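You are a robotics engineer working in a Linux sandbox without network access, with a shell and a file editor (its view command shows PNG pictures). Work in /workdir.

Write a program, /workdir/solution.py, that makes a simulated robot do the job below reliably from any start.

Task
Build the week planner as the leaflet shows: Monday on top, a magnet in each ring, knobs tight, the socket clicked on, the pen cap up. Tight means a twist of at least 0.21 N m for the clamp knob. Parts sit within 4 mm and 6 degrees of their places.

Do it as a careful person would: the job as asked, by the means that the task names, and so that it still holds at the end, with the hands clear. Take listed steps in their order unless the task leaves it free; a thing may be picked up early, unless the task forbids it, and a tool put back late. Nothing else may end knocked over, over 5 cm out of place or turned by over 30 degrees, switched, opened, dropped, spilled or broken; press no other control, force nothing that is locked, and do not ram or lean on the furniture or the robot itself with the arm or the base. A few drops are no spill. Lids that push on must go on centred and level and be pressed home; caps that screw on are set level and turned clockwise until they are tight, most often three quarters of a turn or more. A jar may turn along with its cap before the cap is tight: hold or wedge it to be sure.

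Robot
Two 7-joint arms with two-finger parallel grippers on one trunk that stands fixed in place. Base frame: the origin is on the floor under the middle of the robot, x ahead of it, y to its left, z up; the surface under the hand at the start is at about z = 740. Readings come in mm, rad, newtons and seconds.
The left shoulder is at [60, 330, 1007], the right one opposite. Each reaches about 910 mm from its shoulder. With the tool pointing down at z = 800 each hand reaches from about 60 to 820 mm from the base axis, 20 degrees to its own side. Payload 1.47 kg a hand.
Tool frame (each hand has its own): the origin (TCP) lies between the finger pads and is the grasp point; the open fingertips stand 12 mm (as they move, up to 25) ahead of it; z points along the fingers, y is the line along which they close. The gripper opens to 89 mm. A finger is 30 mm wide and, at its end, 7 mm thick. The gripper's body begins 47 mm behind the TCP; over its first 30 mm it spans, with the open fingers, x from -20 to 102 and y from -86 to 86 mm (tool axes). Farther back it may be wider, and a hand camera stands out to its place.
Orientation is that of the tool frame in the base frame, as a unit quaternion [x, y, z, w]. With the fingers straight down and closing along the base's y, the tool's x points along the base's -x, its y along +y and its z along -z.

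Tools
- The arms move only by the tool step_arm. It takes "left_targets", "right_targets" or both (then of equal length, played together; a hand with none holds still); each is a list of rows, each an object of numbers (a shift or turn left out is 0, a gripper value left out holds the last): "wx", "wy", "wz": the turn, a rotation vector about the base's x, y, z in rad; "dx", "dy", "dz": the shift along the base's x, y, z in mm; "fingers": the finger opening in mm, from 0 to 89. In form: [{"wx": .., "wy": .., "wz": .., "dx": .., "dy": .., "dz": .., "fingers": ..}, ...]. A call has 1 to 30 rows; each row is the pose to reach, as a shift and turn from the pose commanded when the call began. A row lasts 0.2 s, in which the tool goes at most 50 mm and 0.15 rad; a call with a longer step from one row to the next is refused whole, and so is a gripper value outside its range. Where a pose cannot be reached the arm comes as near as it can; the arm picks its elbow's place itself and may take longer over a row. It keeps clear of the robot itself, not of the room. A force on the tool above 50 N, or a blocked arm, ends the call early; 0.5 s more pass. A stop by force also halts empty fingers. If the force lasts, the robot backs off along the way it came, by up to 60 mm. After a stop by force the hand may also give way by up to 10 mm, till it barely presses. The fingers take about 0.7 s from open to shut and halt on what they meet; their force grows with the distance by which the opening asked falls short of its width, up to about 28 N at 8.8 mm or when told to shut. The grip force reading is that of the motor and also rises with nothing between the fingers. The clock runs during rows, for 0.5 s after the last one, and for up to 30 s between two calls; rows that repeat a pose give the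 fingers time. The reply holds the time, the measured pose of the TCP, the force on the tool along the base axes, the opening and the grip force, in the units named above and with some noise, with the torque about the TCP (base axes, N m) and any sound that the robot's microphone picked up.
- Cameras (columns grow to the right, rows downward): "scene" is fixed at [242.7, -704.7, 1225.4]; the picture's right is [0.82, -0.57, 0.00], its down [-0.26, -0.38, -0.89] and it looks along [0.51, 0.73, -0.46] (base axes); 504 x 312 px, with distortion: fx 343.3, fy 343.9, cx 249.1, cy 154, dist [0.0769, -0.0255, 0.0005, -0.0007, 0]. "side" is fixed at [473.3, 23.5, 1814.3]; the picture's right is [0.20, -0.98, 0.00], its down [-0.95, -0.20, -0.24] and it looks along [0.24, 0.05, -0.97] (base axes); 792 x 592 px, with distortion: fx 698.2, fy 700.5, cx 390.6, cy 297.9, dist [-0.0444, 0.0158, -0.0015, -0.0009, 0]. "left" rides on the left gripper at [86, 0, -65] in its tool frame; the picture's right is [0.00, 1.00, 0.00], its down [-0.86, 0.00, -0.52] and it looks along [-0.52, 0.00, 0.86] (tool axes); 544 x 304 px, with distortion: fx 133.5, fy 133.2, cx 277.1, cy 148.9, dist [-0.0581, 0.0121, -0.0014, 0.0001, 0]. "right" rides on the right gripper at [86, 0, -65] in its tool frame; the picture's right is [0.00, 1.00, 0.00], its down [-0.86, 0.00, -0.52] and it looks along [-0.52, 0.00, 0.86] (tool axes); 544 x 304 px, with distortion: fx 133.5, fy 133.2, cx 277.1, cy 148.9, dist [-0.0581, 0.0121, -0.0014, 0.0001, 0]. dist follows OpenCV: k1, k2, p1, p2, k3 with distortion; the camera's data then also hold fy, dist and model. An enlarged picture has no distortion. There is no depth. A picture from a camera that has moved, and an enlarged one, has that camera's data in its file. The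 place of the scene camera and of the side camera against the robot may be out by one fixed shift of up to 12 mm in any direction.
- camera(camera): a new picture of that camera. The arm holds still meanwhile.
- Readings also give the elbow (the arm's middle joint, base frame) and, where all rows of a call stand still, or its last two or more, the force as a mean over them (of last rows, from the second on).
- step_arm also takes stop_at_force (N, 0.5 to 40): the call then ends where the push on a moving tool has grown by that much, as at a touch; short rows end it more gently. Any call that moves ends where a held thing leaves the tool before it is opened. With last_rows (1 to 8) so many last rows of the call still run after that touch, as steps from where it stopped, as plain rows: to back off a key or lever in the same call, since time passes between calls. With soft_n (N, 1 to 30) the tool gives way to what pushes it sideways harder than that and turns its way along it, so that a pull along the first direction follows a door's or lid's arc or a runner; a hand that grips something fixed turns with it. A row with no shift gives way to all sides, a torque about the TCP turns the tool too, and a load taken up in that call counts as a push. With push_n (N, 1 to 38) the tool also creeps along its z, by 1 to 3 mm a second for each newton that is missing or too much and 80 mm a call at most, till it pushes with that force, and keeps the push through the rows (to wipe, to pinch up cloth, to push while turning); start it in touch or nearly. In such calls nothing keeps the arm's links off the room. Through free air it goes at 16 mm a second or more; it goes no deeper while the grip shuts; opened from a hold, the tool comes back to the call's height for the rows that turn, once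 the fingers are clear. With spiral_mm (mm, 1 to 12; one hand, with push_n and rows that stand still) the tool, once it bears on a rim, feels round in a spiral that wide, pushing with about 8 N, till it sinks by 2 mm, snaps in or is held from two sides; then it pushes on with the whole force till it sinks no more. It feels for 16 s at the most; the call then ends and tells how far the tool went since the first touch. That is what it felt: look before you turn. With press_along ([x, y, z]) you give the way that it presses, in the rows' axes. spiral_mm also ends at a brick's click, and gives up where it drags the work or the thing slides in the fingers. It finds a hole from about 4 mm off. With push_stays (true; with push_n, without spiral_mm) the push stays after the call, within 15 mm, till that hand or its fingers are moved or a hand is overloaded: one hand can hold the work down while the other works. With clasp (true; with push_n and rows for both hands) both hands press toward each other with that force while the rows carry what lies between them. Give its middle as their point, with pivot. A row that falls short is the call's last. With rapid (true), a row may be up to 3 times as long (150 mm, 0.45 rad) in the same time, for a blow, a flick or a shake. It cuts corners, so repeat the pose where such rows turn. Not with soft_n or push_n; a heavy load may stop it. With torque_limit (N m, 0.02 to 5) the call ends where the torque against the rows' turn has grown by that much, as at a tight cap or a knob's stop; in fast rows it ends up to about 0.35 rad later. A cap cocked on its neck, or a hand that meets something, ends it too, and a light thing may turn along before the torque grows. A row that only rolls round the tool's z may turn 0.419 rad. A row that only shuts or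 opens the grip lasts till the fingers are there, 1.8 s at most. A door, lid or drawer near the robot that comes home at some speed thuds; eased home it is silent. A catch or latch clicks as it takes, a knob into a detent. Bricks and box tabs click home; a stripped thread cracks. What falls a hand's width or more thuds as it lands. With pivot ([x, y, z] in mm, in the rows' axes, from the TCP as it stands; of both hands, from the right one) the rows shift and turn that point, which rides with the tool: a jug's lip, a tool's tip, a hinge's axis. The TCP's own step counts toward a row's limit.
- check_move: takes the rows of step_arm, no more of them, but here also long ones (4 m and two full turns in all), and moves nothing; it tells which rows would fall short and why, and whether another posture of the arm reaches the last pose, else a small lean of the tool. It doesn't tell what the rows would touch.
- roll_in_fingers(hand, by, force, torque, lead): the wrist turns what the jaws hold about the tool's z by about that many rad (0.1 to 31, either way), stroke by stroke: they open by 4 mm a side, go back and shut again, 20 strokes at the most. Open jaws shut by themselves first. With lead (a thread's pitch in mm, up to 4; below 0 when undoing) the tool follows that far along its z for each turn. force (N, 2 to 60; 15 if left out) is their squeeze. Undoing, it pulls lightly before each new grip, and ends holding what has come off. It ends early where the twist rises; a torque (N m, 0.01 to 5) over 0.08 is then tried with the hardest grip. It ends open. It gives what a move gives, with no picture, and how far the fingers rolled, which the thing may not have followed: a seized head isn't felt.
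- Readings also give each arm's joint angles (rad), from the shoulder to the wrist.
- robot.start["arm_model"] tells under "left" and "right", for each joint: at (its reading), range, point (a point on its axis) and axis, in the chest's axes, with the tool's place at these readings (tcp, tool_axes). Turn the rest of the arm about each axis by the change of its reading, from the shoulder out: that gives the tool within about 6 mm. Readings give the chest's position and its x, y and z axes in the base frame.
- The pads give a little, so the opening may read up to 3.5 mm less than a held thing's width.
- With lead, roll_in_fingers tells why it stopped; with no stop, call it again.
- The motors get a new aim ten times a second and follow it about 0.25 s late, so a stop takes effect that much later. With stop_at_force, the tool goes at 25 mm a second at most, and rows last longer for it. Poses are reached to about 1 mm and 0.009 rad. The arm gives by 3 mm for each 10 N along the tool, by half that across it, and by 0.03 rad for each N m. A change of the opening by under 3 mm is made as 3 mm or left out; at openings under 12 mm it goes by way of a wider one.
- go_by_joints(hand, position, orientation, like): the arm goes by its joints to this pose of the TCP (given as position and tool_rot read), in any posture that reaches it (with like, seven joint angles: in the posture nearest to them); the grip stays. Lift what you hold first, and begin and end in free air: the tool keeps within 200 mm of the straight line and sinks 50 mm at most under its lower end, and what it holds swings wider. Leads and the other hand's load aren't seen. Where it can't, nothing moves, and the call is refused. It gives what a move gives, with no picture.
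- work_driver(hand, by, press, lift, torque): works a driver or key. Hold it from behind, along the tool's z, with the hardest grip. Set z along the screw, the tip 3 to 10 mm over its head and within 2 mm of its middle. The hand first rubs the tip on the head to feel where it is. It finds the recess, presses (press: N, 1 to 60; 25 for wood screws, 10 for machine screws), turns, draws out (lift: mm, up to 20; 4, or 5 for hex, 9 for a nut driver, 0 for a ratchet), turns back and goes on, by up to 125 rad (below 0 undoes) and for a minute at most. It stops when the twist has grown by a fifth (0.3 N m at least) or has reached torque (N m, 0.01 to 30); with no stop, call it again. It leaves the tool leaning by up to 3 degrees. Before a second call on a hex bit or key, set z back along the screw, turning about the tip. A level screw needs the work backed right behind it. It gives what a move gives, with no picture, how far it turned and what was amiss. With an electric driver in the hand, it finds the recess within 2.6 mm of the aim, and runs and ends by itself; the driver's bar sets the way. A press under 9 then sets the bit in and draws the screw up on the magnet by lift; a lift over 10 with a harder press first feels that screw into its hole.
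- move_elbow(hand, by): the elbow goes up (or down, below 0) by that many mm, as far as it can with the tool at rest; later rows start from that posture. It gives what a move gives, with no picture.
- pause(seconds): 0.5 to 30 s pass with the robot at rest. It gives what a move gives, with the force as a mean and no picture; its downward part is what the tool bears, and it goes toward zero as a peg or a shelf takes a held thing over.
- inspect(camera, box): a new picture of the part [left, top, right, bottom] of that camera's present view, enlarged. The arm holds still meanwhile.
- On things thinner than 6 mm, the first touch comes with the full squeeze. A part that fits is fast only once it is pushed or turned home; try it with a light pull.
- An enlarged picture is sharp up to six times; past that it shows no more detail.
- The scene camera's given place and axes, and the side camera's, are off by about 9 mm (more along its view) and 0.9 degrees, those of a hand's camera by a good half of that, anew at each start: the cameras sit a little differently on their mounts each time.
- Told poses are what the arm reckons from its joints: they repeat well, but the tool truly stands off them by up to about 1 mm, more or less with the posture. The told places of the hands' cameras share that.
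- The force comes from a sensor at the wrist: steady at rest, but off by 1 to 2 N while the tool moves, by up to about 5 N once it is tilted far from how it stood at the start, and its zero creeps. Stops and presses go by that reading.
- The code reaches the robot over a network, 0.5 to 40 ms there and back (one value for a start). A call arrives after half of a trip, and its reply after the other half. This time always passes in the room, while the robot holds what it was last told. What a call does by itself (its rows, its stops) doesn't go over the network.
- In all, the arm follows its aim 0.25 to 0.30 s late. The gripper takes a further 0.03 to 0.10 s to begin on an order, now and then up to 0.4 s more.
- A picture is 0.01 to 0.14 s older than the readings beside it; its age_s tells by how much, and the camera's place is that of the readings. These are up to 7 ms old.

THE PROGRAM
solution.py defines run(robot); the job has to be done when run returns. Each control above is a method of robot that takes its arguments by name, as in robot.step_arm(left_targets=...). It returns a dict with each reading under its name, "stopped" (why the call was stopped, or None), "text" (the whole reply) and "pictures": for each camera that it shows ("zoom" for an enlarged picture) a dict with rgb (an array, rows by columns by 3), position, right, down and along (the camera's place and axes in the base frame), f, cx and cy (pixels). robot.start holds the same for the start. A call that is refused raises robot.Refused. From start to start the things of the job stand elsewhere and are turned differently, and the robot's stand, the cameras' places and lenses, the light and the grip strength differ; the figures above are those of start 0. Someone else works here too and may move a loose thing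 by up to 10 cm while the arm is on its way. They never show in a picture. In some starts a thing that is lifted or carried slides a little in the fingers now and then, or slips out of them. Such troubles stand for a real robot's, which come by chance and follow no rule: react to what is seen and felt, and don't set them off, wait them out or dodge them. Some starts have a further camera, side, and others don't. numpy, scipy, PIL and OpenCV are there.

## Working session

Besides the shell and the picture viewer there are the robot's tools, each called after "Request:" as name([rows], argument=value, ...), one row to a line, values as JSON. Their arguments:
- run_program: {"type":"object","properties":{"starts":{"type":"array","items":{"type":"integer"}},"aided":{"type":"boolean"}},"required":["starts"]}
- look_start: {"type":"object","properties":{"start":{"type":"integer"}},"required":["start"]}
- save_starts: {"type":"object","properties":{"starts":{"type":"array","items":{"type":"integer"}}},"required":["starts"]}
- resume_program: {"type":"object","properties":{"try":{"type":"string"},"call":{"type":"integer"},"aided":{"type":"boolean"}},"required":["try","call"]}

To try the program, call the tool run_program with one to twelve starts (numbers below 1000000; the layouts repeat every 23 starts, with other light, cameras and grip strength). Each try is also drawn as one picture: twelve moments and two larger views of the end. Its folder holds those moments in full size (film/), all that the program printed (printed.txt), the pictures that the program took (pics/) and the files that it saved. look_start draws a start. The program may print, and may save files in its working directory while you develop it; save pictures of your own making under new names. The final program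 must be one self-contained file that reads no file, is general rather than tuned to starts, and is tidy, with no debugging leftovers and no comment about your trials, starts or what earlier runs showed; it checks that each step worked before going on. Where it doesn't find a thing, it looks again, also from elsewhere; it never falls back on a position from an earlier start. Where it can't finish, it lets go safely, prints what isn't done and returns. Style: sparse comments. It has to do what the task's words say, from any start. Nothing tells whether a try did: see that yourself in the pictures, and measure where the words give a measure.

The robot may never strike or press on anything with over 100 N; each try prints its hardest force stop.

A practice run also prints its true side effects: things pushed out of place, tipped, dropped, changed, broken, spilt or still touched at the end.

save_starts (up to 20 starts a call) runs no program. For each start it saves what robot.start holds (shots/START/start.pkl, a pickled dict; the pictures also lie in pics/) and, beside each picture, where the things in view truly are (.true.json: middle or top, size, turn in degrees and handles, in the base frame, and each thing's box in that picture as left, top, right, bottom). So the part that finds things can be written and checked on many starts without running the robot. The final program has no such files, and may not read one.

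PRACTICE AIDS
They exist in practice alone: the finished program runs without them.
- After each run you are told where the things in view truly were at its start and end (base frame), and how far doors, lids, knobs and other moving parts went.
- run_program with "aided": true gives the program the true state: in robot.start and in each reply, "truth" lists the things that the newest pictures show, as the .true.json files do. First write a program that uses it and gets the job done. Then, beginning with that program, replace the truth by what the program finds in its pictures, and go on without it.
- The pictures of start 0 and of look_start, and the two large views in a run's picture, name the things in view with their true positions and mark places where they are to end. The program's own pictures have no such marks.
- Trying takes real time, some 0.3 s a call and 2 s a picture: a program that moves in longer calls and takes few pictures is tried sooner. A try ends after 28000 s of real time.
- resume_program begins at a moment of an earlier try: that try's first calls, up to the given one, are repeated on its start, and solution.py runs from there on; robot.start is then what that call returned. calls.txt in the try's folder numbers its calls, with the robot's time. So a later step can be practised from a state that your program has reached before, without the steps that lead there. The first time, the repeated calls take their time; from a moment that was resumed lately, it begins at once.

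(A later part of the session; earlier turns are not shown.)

Request:
run_program(starts=[13,4005,9,11,4009,4008], aided=true)

```text
start 13: the program ran to its end; ended at 28 s after 32 calls; force stops 0; side effects: none; picture: runs/077_start13/film.png
truly, at the start (base frame, mm): planner base middle [715.0, 34.0, 760.0], turned -76.0 degrees; grooved post middle [727.0, -156.0, 751.0], turned -95.0 degrees; grooved post middle [692.0, -228.0, 751.0], turned -88.0 degrees; head rail middle [688.0, -289.0, 750.0], turned -2.0 degrees; day strip middle [716.0, 355.0, 759.0], turned -90.0 degrees; pin magnet middle [519.0, 143.0, 751.0], turned -88.0 degrees; day strip middle [544.0, 294.0, 755.0], turned -71.0 degrees; pin magnet middle [587.0, 122.0, 751.0], turned -93.0 degrees; day strip middle [752.0, 355.0, 759.0], turned -90.0 degrees; pin magnet middle [525.0, 41.0, 751.0], turned -88.0 degrees; day strip middle [640.0, 379.0, 759.0], turned -96.0 degrees; pin magnet middle [594.0, -75.0, 751.0], turned -88.0 degrees; day strip middle [680.0, 355.0, 759.0], turned -90.0 degrees; pin magnet middle [516.0, -2.0, 751.0], turned -117.0 degrees; planner pen middle [825.0, 320.0, 751.0], turned -180.0 degrees; mini eraser middle [823.0, -379.0, 753.0], turned 27.0 degrees
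truly, at the end (base frame, mm): planner base middle [715.0, 34.0, 760.0], turned -76.0 degrees; grooved post middle [727.0, -156.0, 751.0], turned -95.0 degrees; grooved post middle [692.0, -228.0, 751.0], turned -88.0 degrees; head rail middle [688.0, -289.0, 750.0], turned -2.0 degrees; day strip middle [716.0, 355.0, 759.0], turned -90.0 degrees; pin magnet middle [519.0, 143.0, 751.0], turned -88.0 degrees; day strip middle [544.0, 294.0, 755.0], turned -71.0 degrees; pin magnet middle [587.0, 122.0, 751.0], turned -93.0 degrees; day strip middle [752.0, 355.0, 759.0], turned -90.0 degrees; pin magnet middle [525.0, 41.0, 751.0], turned -88.0 degrees; day strip middle [640.0, 379.0, 759.0], turned -96.0 degrees; pin magnet middle [594.0, -75.0, 751.0], turned -88.0 degrees; day strip middle [680.0, 355.0, 759.0], turned -90.0 degrees; pin magnet middle [516.0, -2.0, 751.0], turned -117.0 degrees; planner pen middle [825.0, 320.0, 751.0], turned -180.0 degrees; mini eraser middle [823.0, -379.0, 753.0], turned 27.0 degrees

start 4005: the program ran to its end; ended at 481 s after 401 calls; force stops 0; side effects: none; picture: runs/077_start4005/film.png
truly, at the start (base frame, mm): planner base middle [717.0, 73.0, 760.0], turned -92.0 degrees; grooved post middle [635.0, -172.0, 751.0], turned -91.0 degrees; grooved post middle [637.0, -126.0, 751.0], turned -87.0 degrees; head rail middle [643.0, -276.0, 750.0], turned -4.0 degrees; day strip middle [716.0, 363.0, 759.0], turned -90.0 degrees; pin magnet middle [557.0, 162.0, 751.0], turned -54.0 degrees; day strip middle [569.0, 366.0, 755.0], turned -80.0 degrees; pin magnet middle [527.0, 92.0, 751.0], turned -57.0 degrees; day strip middle [785.0, 372.0, 743.0], turned -88.0 degrees; pin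 magnet middle [603.0, -2.0, 751.0], turned -85.0 degrees; day strip middle [635.0, 338.0, 759.0], turned -96.0 degrees; pin magnet middle [575.0, 111.0, 751.0], turned -97.0 degrees; day strip middle [680.0, 369.0, 759.0], turned -90.0 degrees; pin magnet middle [555.0, 38.0, 751.0], turned -87.0 degrees; planner pen middle [825.0, 320.0, 751.0], turned -180.0 degrees; mini eraser middle [882.0, -248.0, 753.0], turned 2.0 degrees
truly, at the end (base frame, mm): planner base middle [657.0, 59.0, 760.0], turned -107.0 degrees; grooved post middle [710.0, 163.0, 856.0], turned -106.0 degrees; grooved post middle [643.0, -57.0, 856.0], turned 73.0 degrees; head rail middle [643.0, -276.0, 750.0], turned -4.0 degrees; day strip middle [676.0, 54.0, 795.0], turned -107.0 degrees; pin magnet middle [521.0, 299.0, 752.0], turned -53.0 degrees; day strip middle [677.0, 53.0, 825.0], turned -107.0 degrees; pin magnet middle [527.0, 92.0, 751.0], turned -57.0 degrees; day strip middle [785.0, 372.0, 743.0], turned -88.0 degrees; pin magnet middle [541.0, -220.0, 752.0], turned -71.0 degrees; day strip middle [635.0, 338.0, 759.0], turned -96.0 degrees; pin magnet middle [542.0, 239.0, 752.0], turned -82.0 degrees; day strip middle [680.0, 369.0, 759.0], turned -90.0 degrees; pin magnet middle [740.0, -219.0, 752.0], turned -117.0 degrees; planner pen middle [825.0, 320.0, 751.0], turned -180.0 degrees; mini eraser middle [882.0, -248.0, 753.0], turned 2.0 degrees

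start 9: the program ran to its end; ended at 769 s after 598 calls; force stops 0; side effects: none; picture: runs/077_start9/film.png
truly, at the start (base frame, mm): planner base middle [791.0, 38.0, 760.0], turned -88.0 degrees; grooved post middle [670.0, -137.0, 751.0], turned -85.0 degrees; grooved post middle [682.0, -205.0, 751.0], turned -98.0 degrees; head rail middle [751.0, -281.0, 750.0], turned 1.0 degrees; day strip middle [716.0, 355.0, 759.0], turned -90.0 degrees; pin magnet middle [682.0, 169.0, 751.0], turned -111.0 degrees; day strip middle [544.0, 331.0, 755.0], turned -88.0 degrees; pin magnet middle [674.0, 1.0, 751.0], turned -64.0 degrees; day strip middle [773.0, 369.0, 755.0], turned -91.0 degrees; pin magnet middle [519.0, 61.0, 751.0], turned -61.0 degrees; day strip middle [623.0, 358.0, 759.0], turned -92.0 degrees; pin magnet middle [554.0, 13.0, 751.0], turned -117.0 degrees; day strip middle [680.0, 355.0, 759.0], turned -90.0 degrees; pin magnet middle [663.0, 63.0, 751.0], turned -57.0 degrees; planner pen middle [825.0, 320.0, 751.0], turned -180.0 degrees; mini eraser middle [829.0, -356.0, 753.0], turned 10.0 degrees
truly, at the end (base frame, mm): planner base middle [626.0, 48.0, 760.0], turned -91.0 degrees; grooved post middle [644.0, -67.0, 856.0], turned 89.0 degrees; grooved post middle [649.0, 163.0, 856.0], turned -91.0 degrees; head rail middle [751.0, -281.0, 750.0], turned 1.0 degrees; day strip middle [646.0, 48.0, 795.0], turned -91.0 degrees; pin magnet middle [583.0, -380.0, 752.0], turned 144.0 degrees; day strip middle [647.0, 49.0, 825.0], turned -91.0 degrees; pin magnet middle [522.0, -160.0, 752.0], turned -95.0 degrees; day strip middle [773.0, 369.0, 755.0], turned -91.0 degrees; pin magnet middle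 [519.0, 61.0, 751.0], turned -61.0 degrees; day strip middle [623.0, 358.0, 759.0], turned -92.0 degrees; pin magnet middle [564.0, -240.0, 752.0], turned -116.0 degrees; day strip middle [680.0, 355.0, 759.0], turned -90.0 degrees; pin magnet middle [643.0, -340.0, 752.0], turned -102.0 degrees; planner pen middle [825.0, 320.0, 751.0], turned -180.0 degrees; mini eraser middle [829.0, -356.0, 753.0], turned 10.0 degrees

start 11: the program ran to its end; ended at 508 s after 381 calls; force stops 0; side effects: none; picture: runs/077_start11/film.png
truly, at the start (base frame, mm): planner base middle [700.0, 74.0, 760.0], turned -112.0 degrees; grooved post middle [689.0, -129.0, 751.0], turned -95.0 degrees; grooved post middle [614.0, -200.0, 751.0], turned -100.0 degrees; head rail middle [709.0, -272.0, 750.0], turned 5.0 degrees; day strip middle [716.0, 355.0, 759.0], turned -90.0 degrees; pin magnet middle [534.0, 180.0, 751.0], turned -75.0 degrees; day strip middle [577.0, 353.0, 755.0], turned -94.0 degrees; pin magnet middle [552.0, 124.0, 751.0], turned -112.0 degrees; day strip middle [788.0, 362.0, 755.0], turned -86.0 degrees; pin magnet middle [517.0, 62.0, 751.0], turned -90.0 degrees; day strip middle [644.0, 355.0, 759.0], turned -90.0 degrees; pin magnet middle [544.0, 17.0, 751.0], turned -112.0 degrees; day strip middle [680.0, 355.0, 759.0], turned -90.0 degrees; pin magnet middle [514.0, -58.0, 751.0], turned -98.0 degrees; planner pen middle [825.0, 320.0, 751.0], turned -180.0 degrees; mini eraser middle [804.0, -356.0, 753.0], turned 35.0 degrees
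truly, at the end (base frame, mm): planner base middle [633.0, 41.0, 760.0], turned -93.0 degrees; grooved post middle [647.0, -75.0, 856.0], turned 88.0 degrees; grooved post middle [658.0, 155.0, 856.0], turned -93.0 degrees; head rail middle [709.0, -272.0, 750.0], turned 5.0 degrees; day strip middle [716.0, 355.0, 759.0], turned -90.0 degrees; pin magnet middle [534.0, 180.0, 751.0], turned -75.0 degrees; day strip middle [577.0, 353.0, 755.0], turned -94.0 degrees; pin magnet middle [521.0, 299.0, 752.0], turned -142.0 degrees; day strip middle [788.0, 362.0, 755.0], turned -86.0 degrees; pin magnet middle [517.0, 62.0, 751.0], turned -90.0 degrees; day strip middle [644.0, 355.0, 759.0], turned -90.0 degrees; pin magnet middle [521.0, 238.0, 752.0], turned -86.0 degrees; day strip middle [680.0, 355.0, 759.0], turned -90.0 degrees; pin magnet middle [514.0, -58.0, 751.0], turned -98.0 degrees; planner pen middle [825.0, 320.0, 751.0], turned -180.0 degrees; mini eraser middle [804.0, -356.0, 753.0], turned 35.0 degrees

start 4009: the program ran to its end; ended at 117 s after 96 calls; force stops 0; side effects: none; picture: runs/077_start4009/film.png
truly, at the start (base frame, mm): planner base middle [699.0, 53.0, 760.0], turned -115.0 degrees; grooved post middle [714.0, -154.0, 751.0], turned -82.0 degrees; grooved post middle [696.0, -228.0, 751.0], turned -89.0 degrees; head rail middle [666.0, -284.0, 750.0], turned 4.0 degrees; day strip middle [729.0, 360.0, 759.0], turned -90.0 degrees; pin magnet middle [559.0, 146.0, 751.0], turned -70.0 degrees; day strip middle [553.0, 373.0, 755.0], turned -90.0 degrees; pin magnet middle [531.0, 94.0, 751.0], turned -107.0 degrees; day strip middle [787.0, 340.0, 743.0], turned -91.0 degrees; pin magnet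 middle [531.0, 46.0, 751.0], turned -88.0 degrees; day strip middle [573.0, 353.0, 743.0], turned -90.0 degrees; pin magnet middle [555.0, -9.0, 751.0], turned -87.0 degrees; day strip middle [671.0, 333.0, 759.0], turned -105.0 degrees; pin magnet middle [535.0, -97.0, 751.0], turned -76.0 degrees; planner pen middle [825.0, 320.0, 751.0], turned -180.0 degrees; mini eraser middle [879.0, -278.0, 753.0], turned -8.0 degrees
truly, at the end (base frame, mm): planner base middle [624.0, 20.0, 760.0], turned -90.0 degrees; grooved post middle [714.0, -154.0, 751.0], turned -82.0 degrees; grooved post middle [696.0, -228.0, 751.0], turned -89.0 degrees; head rail middle [666.0, -284.0, 750.0], turned 4.0 degrees; day strip middle [729.0, 360.0, 759.0], turned -90.0 degrees; pin magnet middle [543.0, -240.0, 752.0], turned -25.0 degrees; day strip middle [553.0, 373.0, 755.0], turned -90.0 degrees; pin magnet middle [531.0, 94.0, 751.0], turned -107.0 degrees; day strip middle [787.0, 340.0, 743.0], turned -91.0 degrees; pin magnet middle [531.0, 46.0, 751.0], turned -88.0 degrees; day strip middle [573.0, 353.0, 743.0], turned -90.0 degrees; pin magnet middle [543.0, -180.0, 752.0], turned -57.0 degrees; day strip middle [671.0, 333.0, 759.0], turned -105.0 degrees; pin magnet middle [535.0, -97.0, 751.0], turned -76.0 degrees; planner pen middle [825.0, 320.0, 751.0], turned -180.0 degrees; mini eraser middle [879.0, -278.0, 753.0], turned -8.0 degrees

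start 4008: the program ran to its end; ended at 313 s after 253 calls; force stops 0; side effects: none; picture: runs/077_start4008/film.png
truly, at the start (base frame, mm): planner base middle [715.0, 41.0, 760.0], turned -112.0 degrees; grooved post middle [742.0, -152.0, 751.0], turned -89.0 degrees; grooved post middle [679.0, -207.0, 751.0], turned -92.0 degrees; head rail middle [748.0, -273.0, 750.0], turned 6.0 degrees; day strip middle [716.0, 355.0, 759.0], turned -90.0 degrees; pin magnet middle [541.0, 194.0, 751.0], turned -104.0 degrees; day strip middle [536.0, 356.0, 755.0], turned -81.0 degrees; pin magnet middle [575.0, 97.0, 751.0], turned -94.0 degrees; day strip middle [773.0, 363.0, 755.0], turned -91.0 degrees; pin magnet middle [513.0, 76.0, 751.0], turned -72.0 degrees; day strip middle [628.0, 345.0, 759.0], turned -92.0 degrees; pin magnet middle [570.0, 15.0, 751.0], turned -85.0 degrees; day strip middle [662.0, 341.0, 759.0], turned -88.0 degrees; pin magnet middle [540.0, -59.0, 751.0], turned -74.0 degrees; planner pen middle [825.0, 320.0, 751.0], turned -180.0 degrees; mini eraser middle [773.0, -349.0, 753.0], turned -16.0 degrees
truly, at the end (base frame, mm): planner base middle [631.0, 20.0, 760.0], turned -90.0 degrees; grooved post middle [742.0, -152.0, 751.0], turned -89.0 degrees; grooved post middle [679.0, -207.0, 751.0], turned -92.0 degrees; head rail middle [748.0, -273.0, 750.0], turned 6.0 degrees; day strip middle [716.0, 355.0, 759.0], turned -90.0 degrees; pin magnet middle [541.0, 194.0, 751.0], turned -104.0 degrees; day strip middle [536.0, 356.0, 755.0], turned -81.0 degrees; pin magnet middle [520.0, -219.0, 752.0], turned -33.0 degrees; day strip middle [773.0, 363.0, 755.0], turned -91.0 degrees; pin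 magnet middle [513.0, 76.0, 751.0], turned -72.0 degrees; day strip middle [628.0, 345.0, 759.0], turned -92.0 degrees; pin magnet middle [521.0, -160.0, 752.0], turned -115.0 degrees; day strip middle [662.0, 341.0, 759.0], turned -88.0 degrees; pin magnet middle [540.0, -59.0, 751.0], turned -74.0 degrees; planner pen middle [825.0, 320.0, 751.0], turned -180.0 degrees; mini eraser middle [773.0, -349.0, 753.0], turned -16.0 degrees
```

```bash
cd /workdir && ls runs | tail -8 && for s in 13 4005 9 11 4009 4008; do echo "== $s"; grep -E "CRASH|TOWED|TROUBLE|line |Error" runs/077_start$s/dev.txt | cut -c1-220 | tail -14; done
```

```text
076_start4018
076_start5
077_start11
077_start13
077_start4005
077_start4008
077_start4009
077_start9
== 13
[32] CRASH Traceback (most recent call last): | File "solution.py", line 2703, in main | try: exec(line, dict(globals(), job=job, N=N, go=go, whole=whole, tolerant=tolerant, once=once)) | File "<string>", line 1, in <mod
== 4005
[390]   line None [ 0.1 -0.1  0.1  0.  -0.   0. ]
[392]   line None [-9.2  1.8  3.8 -0.1  0.  -0.9]
[394]   line None [ 0.  -0.2  0.4  0.  -0.   0. ]
[401] TROUBLE the base is not where it was
[401] TOWED [687.1   51.45 740.     0.     0.   -91.96] goal [696.  52. 740.   0.   0. -90.] true[-30.1   7.5   0. ] y-107 t0
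[401] CRASH ion = turned(shifted(home, np.r_[d, 0]), about(Z, yaw), home[:3, 3]); job.tow(job.posts[0] if job.posts[0].rides(job.base) else job.posts[1]) | File "solution.py", line 2722, in tow | try: _tow(self, post) | 
== 9
[269] TROUBLE the post is not where it was
[440]   line None [ 1.7  0.6  0.3  0.   0.1 -0.2]
[442]   line None [-0.2 -7.3  0.7 -0.  -0.2 -0.7]
[444]   line None [ 1.8  0.6 -0.2 -0.1  0.1 -0.3]
[450] TOWED [646.05 100.91 740.4   -0.14  -0.1  -85.52] goal [655.26 108.98 740.     0.     0.   -82.  ] true[-1.1  1.  -0.4] y-85 t0
[474] TROUBLE the base is not where it was
[528]   line None [-0.7 -0.8  0.   0.1 -0.  -0.1]
[530]   line None [ 0.9  3.6 -0.1  0.2 -0.1 -0.2]
[532]   line None [-0.9 -0.8  0.   0.1 -0.  -0.1]
[537] TOWED [626.53  47.67 740.24  -0.14   0.17 -91.37] goal [624.  44. 740.   0.   0. -90.] true[-0.6  0.3 -0.2] y-91 t0
== 11
[222] TOWED [667.08   5.67 740.42  -0.26   0.17 -91.56] goal [679.49  -2.05 740.    -0.    -0.   -96.  ] true[ 0.8  0.3 -0.4] y-92 t0
[248] TROUBLE the base is not where it was
[293]   line None [ 0.2 -0.5 -0.3  0.1  0.   0. ]
[295]   line None [ 3.1 -4.  -0.1  0.1  0.3 -0.5]
[297]   line None [ 0.5 -0.4 -0.2  0.   0.   0. ]
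[303] TOWED [633.85  39.08 740.35  -0.2    0.12 -93.4 ] goal [624.  44. 740.   0.   0. -90.] true[ 0.1 -0.1 -0.3] y-93 t0
[309]   line None [ 0.8 -0.5 -0.2  0.   0.   0.1]
[311]   line None [ 2.6 -5.7  2.2  0.1  0.  -0.4]
[313]   line None [ 0.5 -0.4  0.   0.   0.   0. ]
[318] TOWED [633.23  40.   740.39  -0.24   0.17 -93.04] goal [624.  44. 740.   0.   0. -90.] true[ 0.7 -0.  -0.4] y-93 t0
[324]   line None [ 0.3 -0.8 -0.4  0.1  0.   0. ]
[326]   line None [ 3.5 -4.5 -0.6  0.2 -0.  -0.3]
[328]   line None [ 0.5 -0.5 -0.3  0.   0.   0. ]
[334] TOWED [632.29  41.25 740.42  -0.26   0.19 -92.7 ] goal [624.  44. 740.   0.   0. -90.] true[ 0.6 -0.3 -0.4] y-93 t0
== 4009
[96] TROUBLE the socket is not where it was
[96] CRASH on.py", line 1795, in bring | self.take(part, legs[0]) | File "solution.py", line 2595, in take | _take2(self, part, leg) | File "solution.py", line 2502, in take | say('TAKE', part.name, leg_words([leg])); _t
== 4008
```

```bash
cd /workdir && cat probes/p30.py && wc -l src/*.py && cat mk.sh build.sh
```

```text
_grip30 = Arm.grip
def loud(self, o): _grip30(self, o); say('  grip', o, self.width, self.pose[:3,3], self.wrench[0])
def pen_probe(job, go):
    go(0); Arm.grip = loud; pen = job.pen; holds = pen.kind.holds
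    for depth in (4, 2.5, 1, 2.5, 1):
        pen.kind.holds = []; pen.kind.pinch(Y, 16, [(0, 0, 67)], -Z, 180, (depth,)); say('DEPTH', depth)
        spot = job.here(pen); legs = Planner(job.room, pen).direct(spot, spot)
        try:
            job.take(pen, legs[0]); job.carry(pen, legs[0].leave); job.set_down(pen, legs[0].leave); pen.put(shifted(pen.pose, 3 * Z))
        except Trouble: pass
def tow_probe(job, go, d, yaw, upto):
    go(*range(upto)); home = job.station; was = job.base.pose; Arm.grip = loud
    _tow = Job.tow
    def tow(self, post):
        arm = self.room.right if post.offset[0, 3] > 0 else self.room.left
        def line(T, *a, **k): r = Arm.line(arm, T, *a, **k); say('  line', r and 'STOP', arm.wrench.ravel().round(1)); return r
        arm.line = line
        try: _tow(self, post)
        finally: del arm.line; say('TOWED', xyz(self.base.pose), 'goal', xyz(self.station), truly(self.base))
    Job.tow = tow
    job.station = turned(shifted(home, np.r_[d, 0]), about(Z, yaw), home[:3, 3]); job.tow(job.posts[0] if job.posts[0].rides(job.base) else job.posts[1])
    job.station = home; job.park(job.room.left); job.park(job.room.right); job.base.put(was); Arm.grip = _grip30; go(upto)
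def socket_probe(job, go, lying):
    go(0, 1); s = job.socket
    spot = next(job.free_spots(s, [(600, -220)], [X if lying else -Z], [0])); job.set_down(s, job.bring(s, spot))
    s.put(s.pose @ s.kind.lookalikes[1]); say('FLIPPED'); go(21)
def probe(job, go, N):
    if N == 13: pen_probe(job, go)
    if N == 4005: tow_probe(job, go, (80, 0), 0, 6)
    if N == 9: tow_probe(job, go, (40, 60), 8, 5)
    if N == 11: tow_probe(job, go, (60, -40), -6, 3)
    if N == 4009: socket_probe(job, go, False)
    if N == 4008: socket_probe(job, go, True)
   203 src/a_geometry.py
   160 src/b_arm.py
   200 src/c_vision.py
   255 src/d_kit.py
   355 src/e_motion.py
   135 src/f_survey.py
   147 src/g_plan.py
   561 src/h_handling.py
   412 src/i_job.py
  2428 total
#!/bin/bash
# mk.sh [@run:call] "stmt"... : dev build with the steps inlined (EXTRA=probe files)
cd /workdir; python3 cfg.py "$@"; echo "CFG = $(python3 -c "import json;print(json.load(open('cfg.json')))")" > tmp/cfg_inline.py
./build.sh probes/log.py probes/drop.py probes/p19.py $EXTRA tmp/cfg_inline.py
#!/bin/bash
# usage: build.sh [extra dev files...]
cd /workdir
cat src/*.py "$@" > solution.py
(cd /workdir/tmp && python3 -c "import runpy; runpy.run_path('/workdir/solution.py')['run']") && wc -l solution.py
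```

```bash
cd /workdir && grep CRASH runs/077_start13/dev.txt | tail -c 500; echo; grep -n -A25 "^\[38[0-9]\]" runs/077_start4005/dev.txt | cut -c1-200 | tail -30; echo; tail -12 runs/077_start4008/dev.txt | cut -c1-220; cat runs/077_start4008/printed.txt | tail -5
```

```text
raceback (most recent call last): | File "solution.py", line 2703, in main | try: exec(line, dict(globals(), job=job, N=N, go=go, whole=whole, tolerant=tolerant, once=once)) | File "<string>", line 1, in <module> | File "solution.py", line 2732, in probe | if N == 13: pen_probe(job, go) | File "solution.py", line 2713, in pen_probe | job.take(pen, legs[0]); job.carry(pen, legs[0].leave); job.set_down(pen, legs[0].leave); pen.put(shifted(pen.pose, 3 * Z)) | IndexError: list index out of range | 

121:[381]   site 66 q 0.81 n 445 d [-0.43 -1.09  0.17] [-0.21 -0.02  0.17] eye [394.  53. 951.]
122:[381]   see pink [66] q 0.78 s 0.78 n 204 mm 0.00 d [ 0.02  0.   -0.07] [ 0.19 -0.28  0.32]
123:[381]   CONFIRM Thursday strip true[ 0.3 -0.6 -0.3] y-90 t0 base true[ 0.3 -0.8 -0.3] y-90 t0
124-[390]   line None [ 0.1 -0.1  0.1  0.  -0.   0. ]
125-[391]   grip 0 21.8 [635.8 184.1 811.4] [-0.1 -0.3  0.1]
126-[392]   line None [-9.2  1.8  3.8 -0.1  0.  -0.9]
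127-[393]   grip 50 49.6 [710.9 184.  811.2] [ 0.  -0.1  0.3]
128-[394]   line None [ 0.  -0.2  0.4  0.  -0.   0. ]
129-[401]   see base [67] q 0.11 s 0.14 n 559 mm 0.30 d [ 2.34 -0.81  0.02] [ 0.01 -0.01  0.49]
130-[401] TROUBLE the base is not where it was
131-[401] TOWED [687.1   51.45 740.     0.     0.   -91.96] goal [696.  52. 740.   0.   0. -90.] true[-30.1   7.5   0. ] y-107 t0
132-[401] CRASH ion = turned(shifted(home, np.r_[d, 0]), about(Z, yaw), home[:3, 3]); job.tow(job.posts[0] if job.posts[0].rides(job.base) else job.posts[1]) | File "solution.py", line 2722, in tow | 

[200]   see socket [50] q 0.44 s 0.44 n 87 mm 0.00 d [-0.18  0.09  0.31] [ 0.05 -0.03  0.01]
[200]   see socket [50] q 0.45 s 0.45 n 85 mm 0.00 d [-0.32  0.13  0.57] [ 0.04 -0.02  0.01]
[205]   site 51 q 0.58 n 229 d [ 0.4   2.09 -0.67] [0.01 0.26 0.04] eye [623.  68. 961.]
[206]   site 52 q 0.80 n 209 d [0.21 0.99 0.12] [0.09 0.41 0.07] eye [542. -76. 932.]
[206]   see socket [51, 52] q 0.45 s 0.45 n 196 mm 0.00 d [-1.31 -0.66  0.76] [-0.02 -0.4  -0.12]
[206]   lined True  base true[-0.   0.7 -0. ] y-90 t0
[222]   lower end [ 0.   0.3  6.4 -0.1  0.2 -0. ] F [-0.3 -0.3  4.5 -0.1 -0.1 -0. ] steps 15 maxlat 2.4 maxT 0.14 Fz 7:1 7:3 6:4 6:3 6:5 6:3 6:5
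[249]   ~ step_arm heard: snap
[252]   socket 1 5:99.3 7:98.8 8:98.4 10:98.2 11:98.0 14:98.1 15:98.0 17:97.8 18:96.6 19:96.6 22:96.4 23:96.2 18:90.9
[253]   site 53 q 0.83 n 143 d [-0.44  0.94  1.33] [-0.01 -0.04 -0.09] eye [667. -91. 970.]
[253]   see socket [53] q 0.61 s 0.61 n 89 mm 0.00 d [-0.2  -0.13 -1.2 ] [ 0.15 -0.51  0.01]
[253]   CONFIRM socket  base true[-0.   0.7 -0. ] y-90 t0
```

```bash
cd /workdir && cat src/i_job.py
```

```text
# ---------------------------------------------------------------- the job

KNOB_TORQUE, MAGNET_PRESS, SOCKET_PRESS, STRIP_WEIGHT = 0.3, 2.5, 40.0, 0.7
MAGNET_GRIPS, MAGNET_MISSES = 10, (2.7, 2.9, 3.1, 3.3, 3.5, 3.7, 3.9)
FINAL_X = 735.0
SIDES = (('right', 1), ('left', -1))


class Job(Handler):
    def __init__(self, robot):
        super().__init__(Room(robot))
        self.base, self.rail = Part('base', base_kind()), Part('head rail', rail_kind())
        self.posts = self.several('post', post_kind(), 2)
        self.strips = [Part(f'{day} strip', strip_kind(colour)) for day, colour in DAYS.items()]
        self.knobs, self.magnets = self.several('knob', knob_kind(), 2), self.several('magnet', magnet_kind(), 5)
        self.eraser, self.socket = Part('eraser', eraser_kind()), Part('socket', socket_kind())
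        self.pen = Part('pen', pen_kind())
        self.rings, self.station = {}, None
        self.room.parts = [self.base, self.rail, *self.posts, *self.strips, self.pen, self.socket, *self.magnets,
                           self.eraser, *self.knobs]

    @staticmethod
    def several(name, kind, count):
        return [Part(name, kind) for _ in range(count)]

    def find_parts(self):
        self.calibrate()
        self.survey()
        if self.base.pose is None or self.pen.pose is None:
            raise Trouble('the kit is not all to be seen')
        self.room.fixtures['cradle'] = cradle_under(self.pen)

    def place_base(self):
        """Draws the base near and squares it, so that both hands reach all of the finished planner."""
        base = self.base
        small = [*self.magnets, *self.knobs, self.socket, self.eraser]
        fixed = self.room.clutter([base, *small])
        zone = Boxes.spanning([(-140, 140), (-66, 60), (0, 40)])

        def in_the_way(T):
            return [part for part in small if part.pose is not None and zone.at(T).clearance(part.boxes) < 10]

        def cost(T):
            squeeze = 30 - base.shape.boxes.at(T).clearance(fixed)
            stretch = max(np.hypot(T[0, 3] - 40, abs(T[1, 3]) + 210) - 638, 0)
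            return len(in_the_way(T)) + abs(T[0, 3] - 624) / 30 + abs(T[1, 3]) / 80 + (squeeze / 12) ** 2 + stretch

        goal = min((frame((x, y, TABLE), about(Z, -90)) for x in range(608, 641, 8) for y in range(-20, 130, 8)), key=cost)
        self.reserved = Boxes.spanning([(-150, 150), (-75, 200), (0, 40)]).at(goal)
        self.clear_away(in_the_way(goal))
        spot = Spot([goal], 35 * Z)
        if not Planner(self.room, base).direct(self.here(base), spot):
            ways = [(base.centre[0] - 690) * np.array([-1, slope, 0]) for slope in (0, -0.2, 0.2, -0.4, 0.4)]
            way = max(ways, key=lambda way: min(base.boxes.at(frame(s * way)).clearance(fixed, 20) for s in (0.3, 0.6, 1)))
            self.reserved = Boxes.join([self.reserved, zone.at(base.pose)])
            self.clear_away(in_the_way(shifted(base.pose, way)))
            self.rake(way)
        self.set_down(base, self.bring(base, spot))
        self.station = goal

    def rake(self, way):
        """Drags the base nearer with the fingertips hooked behind its ridge."""
        base, opening = self.base, 80
        for x, pitch, arm in itertools.product((0, -35, 35, -70, 70), (30, 40, 50, 60, 70), self.room.arms):
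            R, behind = tool_axes(90, pitch), 45 + 13 * np.tan(np.radians(pitch))
            hook = frame((x, behind, RIDGE_TOP - 13) - R @ (-16, 0, fingertip(opening)), R)
            tool, obstacles = base.pose @ hook, self.room.obstacles()
            poses = [shifted(tool, 50 * Z), tool, shifted(tool, way)]
            if gripper_boxes(opening).at(tool).clearance(obstacles) > 2 and len(arm.postures(poses, obstacles)[1]):
                self.make_way(arm.other, base.centre)
                arm.travel(poses[0], poses[1:], opening=opening)
                self.look_at(arm, base)
                if not arm.line(base.pose @ hook, 5, stop_at_force=6):
                    arm.shift(way, 8, stop_at_force=20)
                arm.shift(5 * base.pose[:3, 1])
                arm.shift(50 * Z)
                base.put(shifted(base.pose, way))
                return self.survey()
        raise Trouble('the base is out of reach')

    def recover(self):
        """If the half-built planner has been moved, it also goes back to where both hands reach its top."""
        super().recover()
        posts = [post for post in self.posts if post.rides(self.base)]
        for _ in range(3):
            if self.station is None or self.base.is_at(self.station, 12):
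                return
            if posts:
                self.tow(max(posts, key=lambda post: gap(post.pose, self.station @ post.offset)[0]))
            else:
                self.place_base()

    def tow(self, post):
        """Slides the planner to its station by the foot of a post, if a hand can get at that."""
        base, side, hand = self.base, np.sign(post.offset[0, 3]), gripper_boxes(50)
        arm, obstacles = self.room.right if side > 0 else self.room.left, self.room.obstacles(self.assembled)
        for height, (pitch, roll) in itertools.product((62, 80, 100), ((45, 180), (55, 180), (70, 0))):
            R = tool_axes(90 + 90 * side, pitch) @ about(Z, roll)
            grasp = frame((side * (HOLE_X - 6), RIDGE_Y, height) - R @ (0, 0, fingertip(22)), R)
            start, end = base.pose @ grasp, self.station @ grasp
            poses = [backed(start), start, end, backed(end)]
            room = min(hand.at(start).clearance(self.room.obstacles()), *(hand.at(T).clearance(obstacles) for T in poses))
            if room > 5 and len(arm.postures(poses, obstacles)[1]):
                self.make_way(arm.other, base.centre)
                arm.travel(poses[0], poses[1:], opening=50)
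                if not arm.line(start, 5, stop_at_force=8):
                    arm.grip(0)
                    arm.line(end, 4, stop_at_force=25)
                    base.put(base.kind.settled(arm.pose @ inverse(grasp)))
                    arm.grip(50)
                arm.line(backed(arm.aim))
                return self.find_base(arm)

    def find_base(self, arm):
        base = self.base
        self.watch(arm, placed(base.pose, base.kind.inner), unit(base.pose[:3, 1] - Z), [base], dips=(45, 60))
        self.look_at(arm, base)

    @property
    def assembled(self):
        return [part for part in self.room.parts if part is self.base or part.rides(self.base)]

    def site(self, x, y, z, R=np.eye(3)):
        return self.base.pose @ frame((x, y, z), R)

    def fit_in(self, part, goal, depth, **options):
        if part.is_at(goal, 3):
            return part.put(part.pose, self.base)
        berth = self.insert(part, goal, depth, **options)
        self.let_go(part, berth, self.base)
        self.confirm(berth.arm.other, part)

    def stand_post(self, side):
        goal = self.site(side * HOLE_X, RIDGE_Y, POST_FOOT, about(Z, 90 + 90 * side))
        self.fit_in(self.nearest(self.posts, goal[:3, 3]), goal, RIDGE_TOP - POST_FOOT)

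    def slide_strip(self, level):
        height = RIDGE_TOP + level * STRIP_HEIGHT
        self.fit_in(self.strips[level], self.site(0, RIDGE_Y, height), POST_FOOT + POST_BODY - height)

    def lay_rail(self):
        self.fit_in(self.rail, self.site(0, RIDGE_Y, POST_FOOT + POST_BODY), POST_LENGTH - POST_BODY)

    def screw_knob(self, side):
        """Sets a knob on its stud, centres the fingers on it and turns it till it is tight."""
        goal = self.site(side * STUD_X, RIDGE_Y, RAIL_TOP)
        knob, depth = self.nearest(self.knobs, goal[:3, 3]), POST_FOOT + POST_LENGTH - RAIL_TOP
        berth = self.insert(knob, goal, depth, lambda hold: hold.tool[2, 2] < -0.999, slack=depth - 3.5)
        arm = berth.arm
        self.park(arm.other)
        knob.put(knob.pose, self.base)
        arm.grip(berth.opening)
        axis = Sighting(knob.kind, knob.pose, [self.view_of(arm, knob)], (1.5, 1.5, 0.3, 0.3, 0.3, 0)).pose[:2, 3]
        knob.put(berth.pose, self.base)
        for _ in range(9):
            centred = frame((*axis, goal[2, 3] + 5 + fingertip(30)), tool_axes(heading(arm.aim[:3, 0]), 0))
            arm.line(centred, 5, stop_at_force=8)
            reply = self.room.call('roll_in_fingers', hand=arm.hand, by=8.5, torque=KNOB_TORQUE, lead=1.25)['text']
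            arm.aim = arm.pose
            if 'rose to the torque' in reply or 'shut on nothing' in reply:
                break
        self.let_go(knob, berth, self.base)
        if 'shut on nothing' in reply:
            knob.put(None)
            raise Trouble('the knob has fallen off')
        if 'rose to the torque' not in reply:
            raise DeadEnd('the knob does not get tight')
        self.confirm(arm, knob)

    def push_back(self):
        """Slides the planner back from the table's edge, over which a small part that slips would roll."""
        base, back, self.station = self.base, self.base.pose[:3, 1], None
        others, obstacles = self.room.clutter(self.assembled), self.room.obstacles(self.assembled)
        free = itertools.takewhile(lambda d: base.boxes.at(frame(d * back)).clearance(others) > 12,
                                   np.arange(30, FINAL_X - base.centre[0], 10))
        way = max(free, default=0) * back
        for pitch, arm in itertools.product((70, 60, 80), self.room.arms if way.any() else ()):
            R = tool_axes(90, pitch)
            tool = self.site(*((0, 1, RIDGE_TOP) - R @ (3, 0, fingertip(89))), R)
            poses = [backed(tool), tool, shifted(tool, way)]
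            if gripper_boxes(89).at(poses[2]).clearance(obstacles) > 5 and len(arm.postures(poses, obstacles)[1]):
                self.make_way(arm.other, base.centre)
                arm.travel(poses[0], poses[1:2], opening=89)
                arm.line(backed(tool, 10))
                arm.line(poses[2], 4, stop_at_force=25)
                base.put(shifted(base.pose, max((arm.pose - tool)[:3, 3] @ back, 0) * back))
                arm.line(backed(arm.aim))
                return self.find_base(arm)

    def nearest(self, parts, point):
        loose = [part for part in parts if part.pose is not None and not part.rides(self.base)]
        if not loose:
            raise Trouble(f'no {parts[0].name} is to be seen')
        return min(loose, key=lambda part: np.linalg.norm(part.centre - point))

    def front_view(self):
        arm, face = self.room.left, self.strips + self.magnets
        self.make_way(arm.other, self.base.centre)
        points = np.vstack([placed(strip.pose, strip.kind.inner[:20]) for strip in self.strips])
        self.watch(arm, points, self.base.pose[:3, 1], face)
        view = self.view_on_site(arm, None, np.vstack([grown(strip, strip.pose, 15) for strip in self.strips]))
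        return view.block(Boxes.join([arm.body(), self.room.boxes(face)]))

    def find_rings(self):
        """Looks for where the rings are printed on the strips."""
        view = self.front_view()
        places = np.arange(-85, 85, 0.5)
        centres = np.array([[(x, -3, STRIP_HEIGHT / 2 + z) for x in places] for z in np.arange(-2, 2.1, 0.5)])
        for level, strip in enumerate(self.strips):
            def light(radius):
                points = placed(strip.pose, circle(radius, 0)[:, [0, 2, 1]] + centres.reshape(-1, 1, 3))
                return sample(view.image, view.project(points)).sum(2)

            contrast = np.percentile(np.minimum(light(10), light(14)) / light(12), 35, axis=1)
            contrast = contrast.reshape(centres.shape[:2]).max(0) - 1
            x = places[contrast.argmax()]
            if contrast.max() < 0.02 + contrast[np.abs(places - x) > 4].max():
                raise Trouble(f'the ring on the {strip.name} is not to be seen')
            self.rings[level] = frame((x, -3, STRIP_HEIGHT / 2), about(X, 90))
        for level, strip in enumerate(self.strips):
            strip.shape.loop(placed(self.rings[level], circle(12, 0)), -Y).done()

    def stick_magnet(self, level):
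        """Sets a magnet on its ring; one that settles off the middle is plucked off and set again."""
        if any(magnet.pose is None for magnet in self.magnets):
            self.gather_strays()
        strip, aim = self.strips[level], self.rings[level]
        magnet = self.nearest(self.magnets, (strip.pose @ aim)[:3, 3])
        for allowed in MAGNET_MISSES:
            berth = self.offer(magnet, level, aim)
            arm, ring = berth.arm, strip.pose @ self.rings[level]
            magnet.put(shifted(magnet.pose, (ring - magnet.pose)[:3, 3]), self.base)
            arm.grip(berth.opening)
            views, ring = [self.follow_base(arm, magnet, placed(ring, circle(70, 0)))], strip.pose @ self.rings[level]
            sighting = Sighting(magnet.kind, ring, views, (3, 3, 0.7, 0.5, 0.5, 0), ring[:3, :3])
            seen = sighting.quality > 0.08
            miss = seen * flattened((sighting.pose - ring)[:3, 3], ring[:3, 2])
            magnet.put(shifted(magnet.pose, miss), self.base)
            if seen and np.linalg.norm(miss) < allowed:
                return arm.line(backed(arm.aim), 20)
            aim = inverse(strip.pose) @ shifted(strip.pose @ aim, -0.4 * np.clip(miss, -3, 3))
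            self.pluck(magnet, berth)
            self.put_away(arm, magnet)
        raise DeadEnd('the magnet does not stay in its ring')

    def offer(self, magnet, level, aim):
        """Brings a magnet to a strip, in a fresh grip each time, till it clings; failing that, it is just pressed on."""
        strip, least = self.strips[level], 0.15 + 0.4 * STRIP_WEIGHT * (len(DAYS) - level)
        for grips_left in reversed(range(MAGNET_GRIPS)):
            ring = strip.pose @ aim
            out, poses = ring[:3, 2], [ring @ spin for spin in magnet.kind.spins[6::12]]
            berth = self.bring(magnet, Spot(poses, 35 * out, lambda hold: hold.tool[2, 2] < -0.95))
            arm, seat = berth.arm, inverse(strip.pose) @ berth.pose
            for _ in range(min(level + 1, 3)):
                self.follow_base(arm, magnet, placed(ring, circle(70, 0)))
                rest, borne = self.touch_on(magnet, strip.pose @ seat)
                if borne >= least or not grips_left:
                    self.press_on(arm, out, rest, MAGNET_PRESS if borne < max(least, 1.2) else 0.2, 0.5)
                    return berth
                self.snatch(arm, out)
            self.put_away(arm, magnet)

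    def touch_on(self, magnet, seat):
        """Sets a held magnet against its strip and lifts it a little; gives the force at rest and the weight then borne."""
        magnet.check_held()
        arm, out = magnet.carrier, seat[:3, 2]
        arm.line(shifted(seat @ inverse(magnet.offset), 7 * out), 8, stop_at_force=3)
        rest = arm.weigh()[0]
        self.press_on(arm, out, rest, 0.9, 0.8)
        arm.shift(1.3 * Z + 0.6 * out)
        force = arm.weigh()[0] - rest
        arm.shift(-1.0 * Z)
        return rest, -force[2] - max(force @ out, 0)

    @staticmethod
    def press_on(arm, out, rest, push, step):
        for _ in np.arange(0, 14, step):
            if (arm.wrench[0] - rest) @ out < push:
                arm.shift(-step * out)

    def pluck(self, magnet, berth):
        """Takes hold of a magnet on the planner again and pulls it off."""
        arm, out = berth.arm, magnet.pose[:3, 2]
        arm.shift(flattened((magnet.pose @ magnet.hold.tool - arm.aim)[:3, 3], out), 5, stop_at_force=5)
        arm.grip(4)
        if not magnet.hold.fits(arm.width):
            self.let_go(magnet, berth)
            magnet.put(None)
            raise Trouble('the magnet has fallen off')
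        magnet.put(magnet.pose, arm)
        magnet.looks = None
        self.snatch(arm, out)

    @staticmethod
    def snatch(arm, out):
        """Draws a magnet back too quickly for the planner to follow."""
        arm.shift(9 * out, 30)
        arm.shift(21 * out)

    def check_magnets(self):
        """A jolt can shift magnets that were set before; they are set again till each ring shows one."""
        for _ in range(RETRIES):
            empty = self.gather_strays()
            if not empty:
                return
            self.stick_magnet(max(empty))
        raise DeadEnd('the magnets do not stay in their rings')

    def gather_strays(self):
        """Finds the magnets that cling to the planner and takes off those outside the rings; gives the empty rings."""
        view, kind, R = self.front_view(), self.magnets[0].kind, self.base.pose[:3, :3] @ about(X, 90)
        face = itertools.product(range(-100, 101, 2), [RIDGE_Y - 3], np.arange(RIDGE_TOP + 8, RAIL_TOP - 26, 2))
        feet, empty, strays = placed(self.base.pose, list(face)), set(self.rings), []
        redness = sample(view.tone(kind.colour), view.project(feet[:, None] + kind.inner @ R.T)).mean(1)
        for magnet in [magnet for magnet in self.magnets if magnet.pose is None or magnet.rides(self.base)]:
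            sighting = Sighting(kind, frame(feet[redness.argmax()], R), [view], (2, 2, 0.5, 0.5, 0.5, 0), R)
            if sighting.quality < 0.33:
                magnet.put(None)
                continue
            magnet.put(sighting.pose, self.base)
            redness[np.linalg.norm(feet - magnet.pose[:3, 3], axis=1) < 18] = 0
            rings = {level for level in empty if gap(self.strips[level].pose @ self.rings[level], magnet.pose)[0] < 3.8}
            empty, strays = empty - rings, strays + [magnet] * (not rings)
        for magnet in strays:
            spot = Spot([magnet.pose @ spin for spin in kind.spins], 30 * R[:, 2], lambda hold: hold.tool[2, 2] < -0.8)
            berth = min(Planner(self.room, magnet).berths(spot, 3), key=lambda berth: berth.cost, default=None)
            if berth is None:
                raise Trouble('a magnet clings where no hand can get at it')
            self.take(magnet, Leg(berth, berth))
            self.put_away(berth.arm, magnet)
        return empty

    def stow_eraser(self):
        self.fit_in(self.eraser, self.site(*POCKET, POCKET_FLOOR), PLATE_TOP - POCKET_FLOOR)

    def fit_socket(self):
        socket, goal, snaps = self.socket, self.site(*SOCKET_STUD, PLATE_TOP), self.room.snaps
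        if not socket.is_at(goal, 8):
            berth = self.insert(socket, goal, 8, slack=7.3)
            if self.room.snaps == snaps and (socket.pose - goal)[2, 3] < 2:
                berth.arm.shift(berth.spot.lift, 8)
                socket.regrip(socket.pose @ socket.kind.lookalikes[1])
                raise Trouble('the socket is upside down')
            self.let_go(socket, berth, self.base)
        self.confirm(self.click_socket(), socket)

    def click_socket(self):
        """Presses the socket home with a fingertip on either side of its rim; tells which arm did."""
        top, opening, snaps = self.site(*SOCKET_STUD, SOCKET_TOP), 15, self.room.snaps
        for pitch, roll, arm in itertools.product((15, 25, 35), (0, 180), self.room.arms[::-1]):
            R = tool_axes(90, pitch) @ about(Z, roll)
            edge = np.array([16 if roll else -16, 0, fingertip(opening)])
            tool, obstacles = top @ frame(-R @ edge, R), self.room.obstacles([self.socket])
            poses = [backed(shifted(tool, 15 * Z), 40), shifted(tool, 15 * Z), shifted(tool, -10 * Z)]
            if gripper_boxes(opening).at(tool).clearance(obstacles) > 8 and len(arm.postures(poses, obstacles)[1]):
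                break
        else:
            raise DeadEnd('no hand can press on the socket')
        self.make_way(arm.other, top[:3, 3])
        arm.travel(poses[0], poses[1:], opening=opening)
        arm.line(poses[1], 10)
        rest = arm.weigh()[0]
        arm.line(tool, 3, stop_at_force=4)
        offsets = list(SEARCH)
        for _ in range(60):
            push, tip = (arm.wrench[0] - rest)[2], placed(arm.pose, edge) - top[:3, 3]
            bottomed = push > SOCKET_PRESS or push > SOCKET_PRESS / 2 and tip[2] < 1
            if self.room.snaps > snaps or tip[2] < -5 or not offsets:
                break
            arm.shift(np.r_[(offsets.pop(0) if bottomed else offsets[0]) - tip[:2], -1.5 * (push < SOCKET_PRESS)], 1.5)
        arm.line(poses[1], 5)
        arm.line(poses[0])
        arm.grip(60)
        if self.room.snaps == snaps:
            raise Trouble('the socket has not clicked on')
        return arm

    def stand_pen(self):
        self.fit_in(self.pen, self.site(*SOCKET_STUD, PEN_FLOOR), SOCKET_TOP - PEN_FLOOR)

    def steps(self):
        yield 'finding the parts', self.find_parts
        yield 'placing the base', self.place_base
        yield from ((f'the {name} post', self.stand_post, side) for name, side in SIDES)
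        yield from ((f'the {day} strip', self.slide_strip, level) for level, day in enumerate(DAYS))
        yield 'the head rail', self.lay_rail
        yield from ((f'the {name} knob', self.screw_knob, side) for name, side in SIDES)
        yield 'finding the rings', self.find_rings
        yield 'pushing the planner back', self.push_back
        yield from ((f'the {day} magnet', self.stick_magnet, level) for level, day in reversed(list(enumerate(DAYS))))
        yield 'checking the magnets', self.check_magnets
        yield 'the eraser', self.stow_eraser
        yield 'the socket', self.fit_socket
        yield 'checking the magnets again', self.check_magnets
        yield 'the pen', self.stand_pen
        yield 'a last look at the magnets', self.check_magnets


def run(robot):
    job = Job(robot)
    steps = list(job.steps())
    try:
        while steps:
            job.attempt(*steps[0][1:])
            steps.pop(0)
        print('The week planner is built.')
    except (Trouble, DeadEnd) as reason:
        print(f'Stopped, as {reason}. Not done: ' + ', '.join(name for name, *_ in steps) + '.')
    finally:
        job.stand_clear()
```

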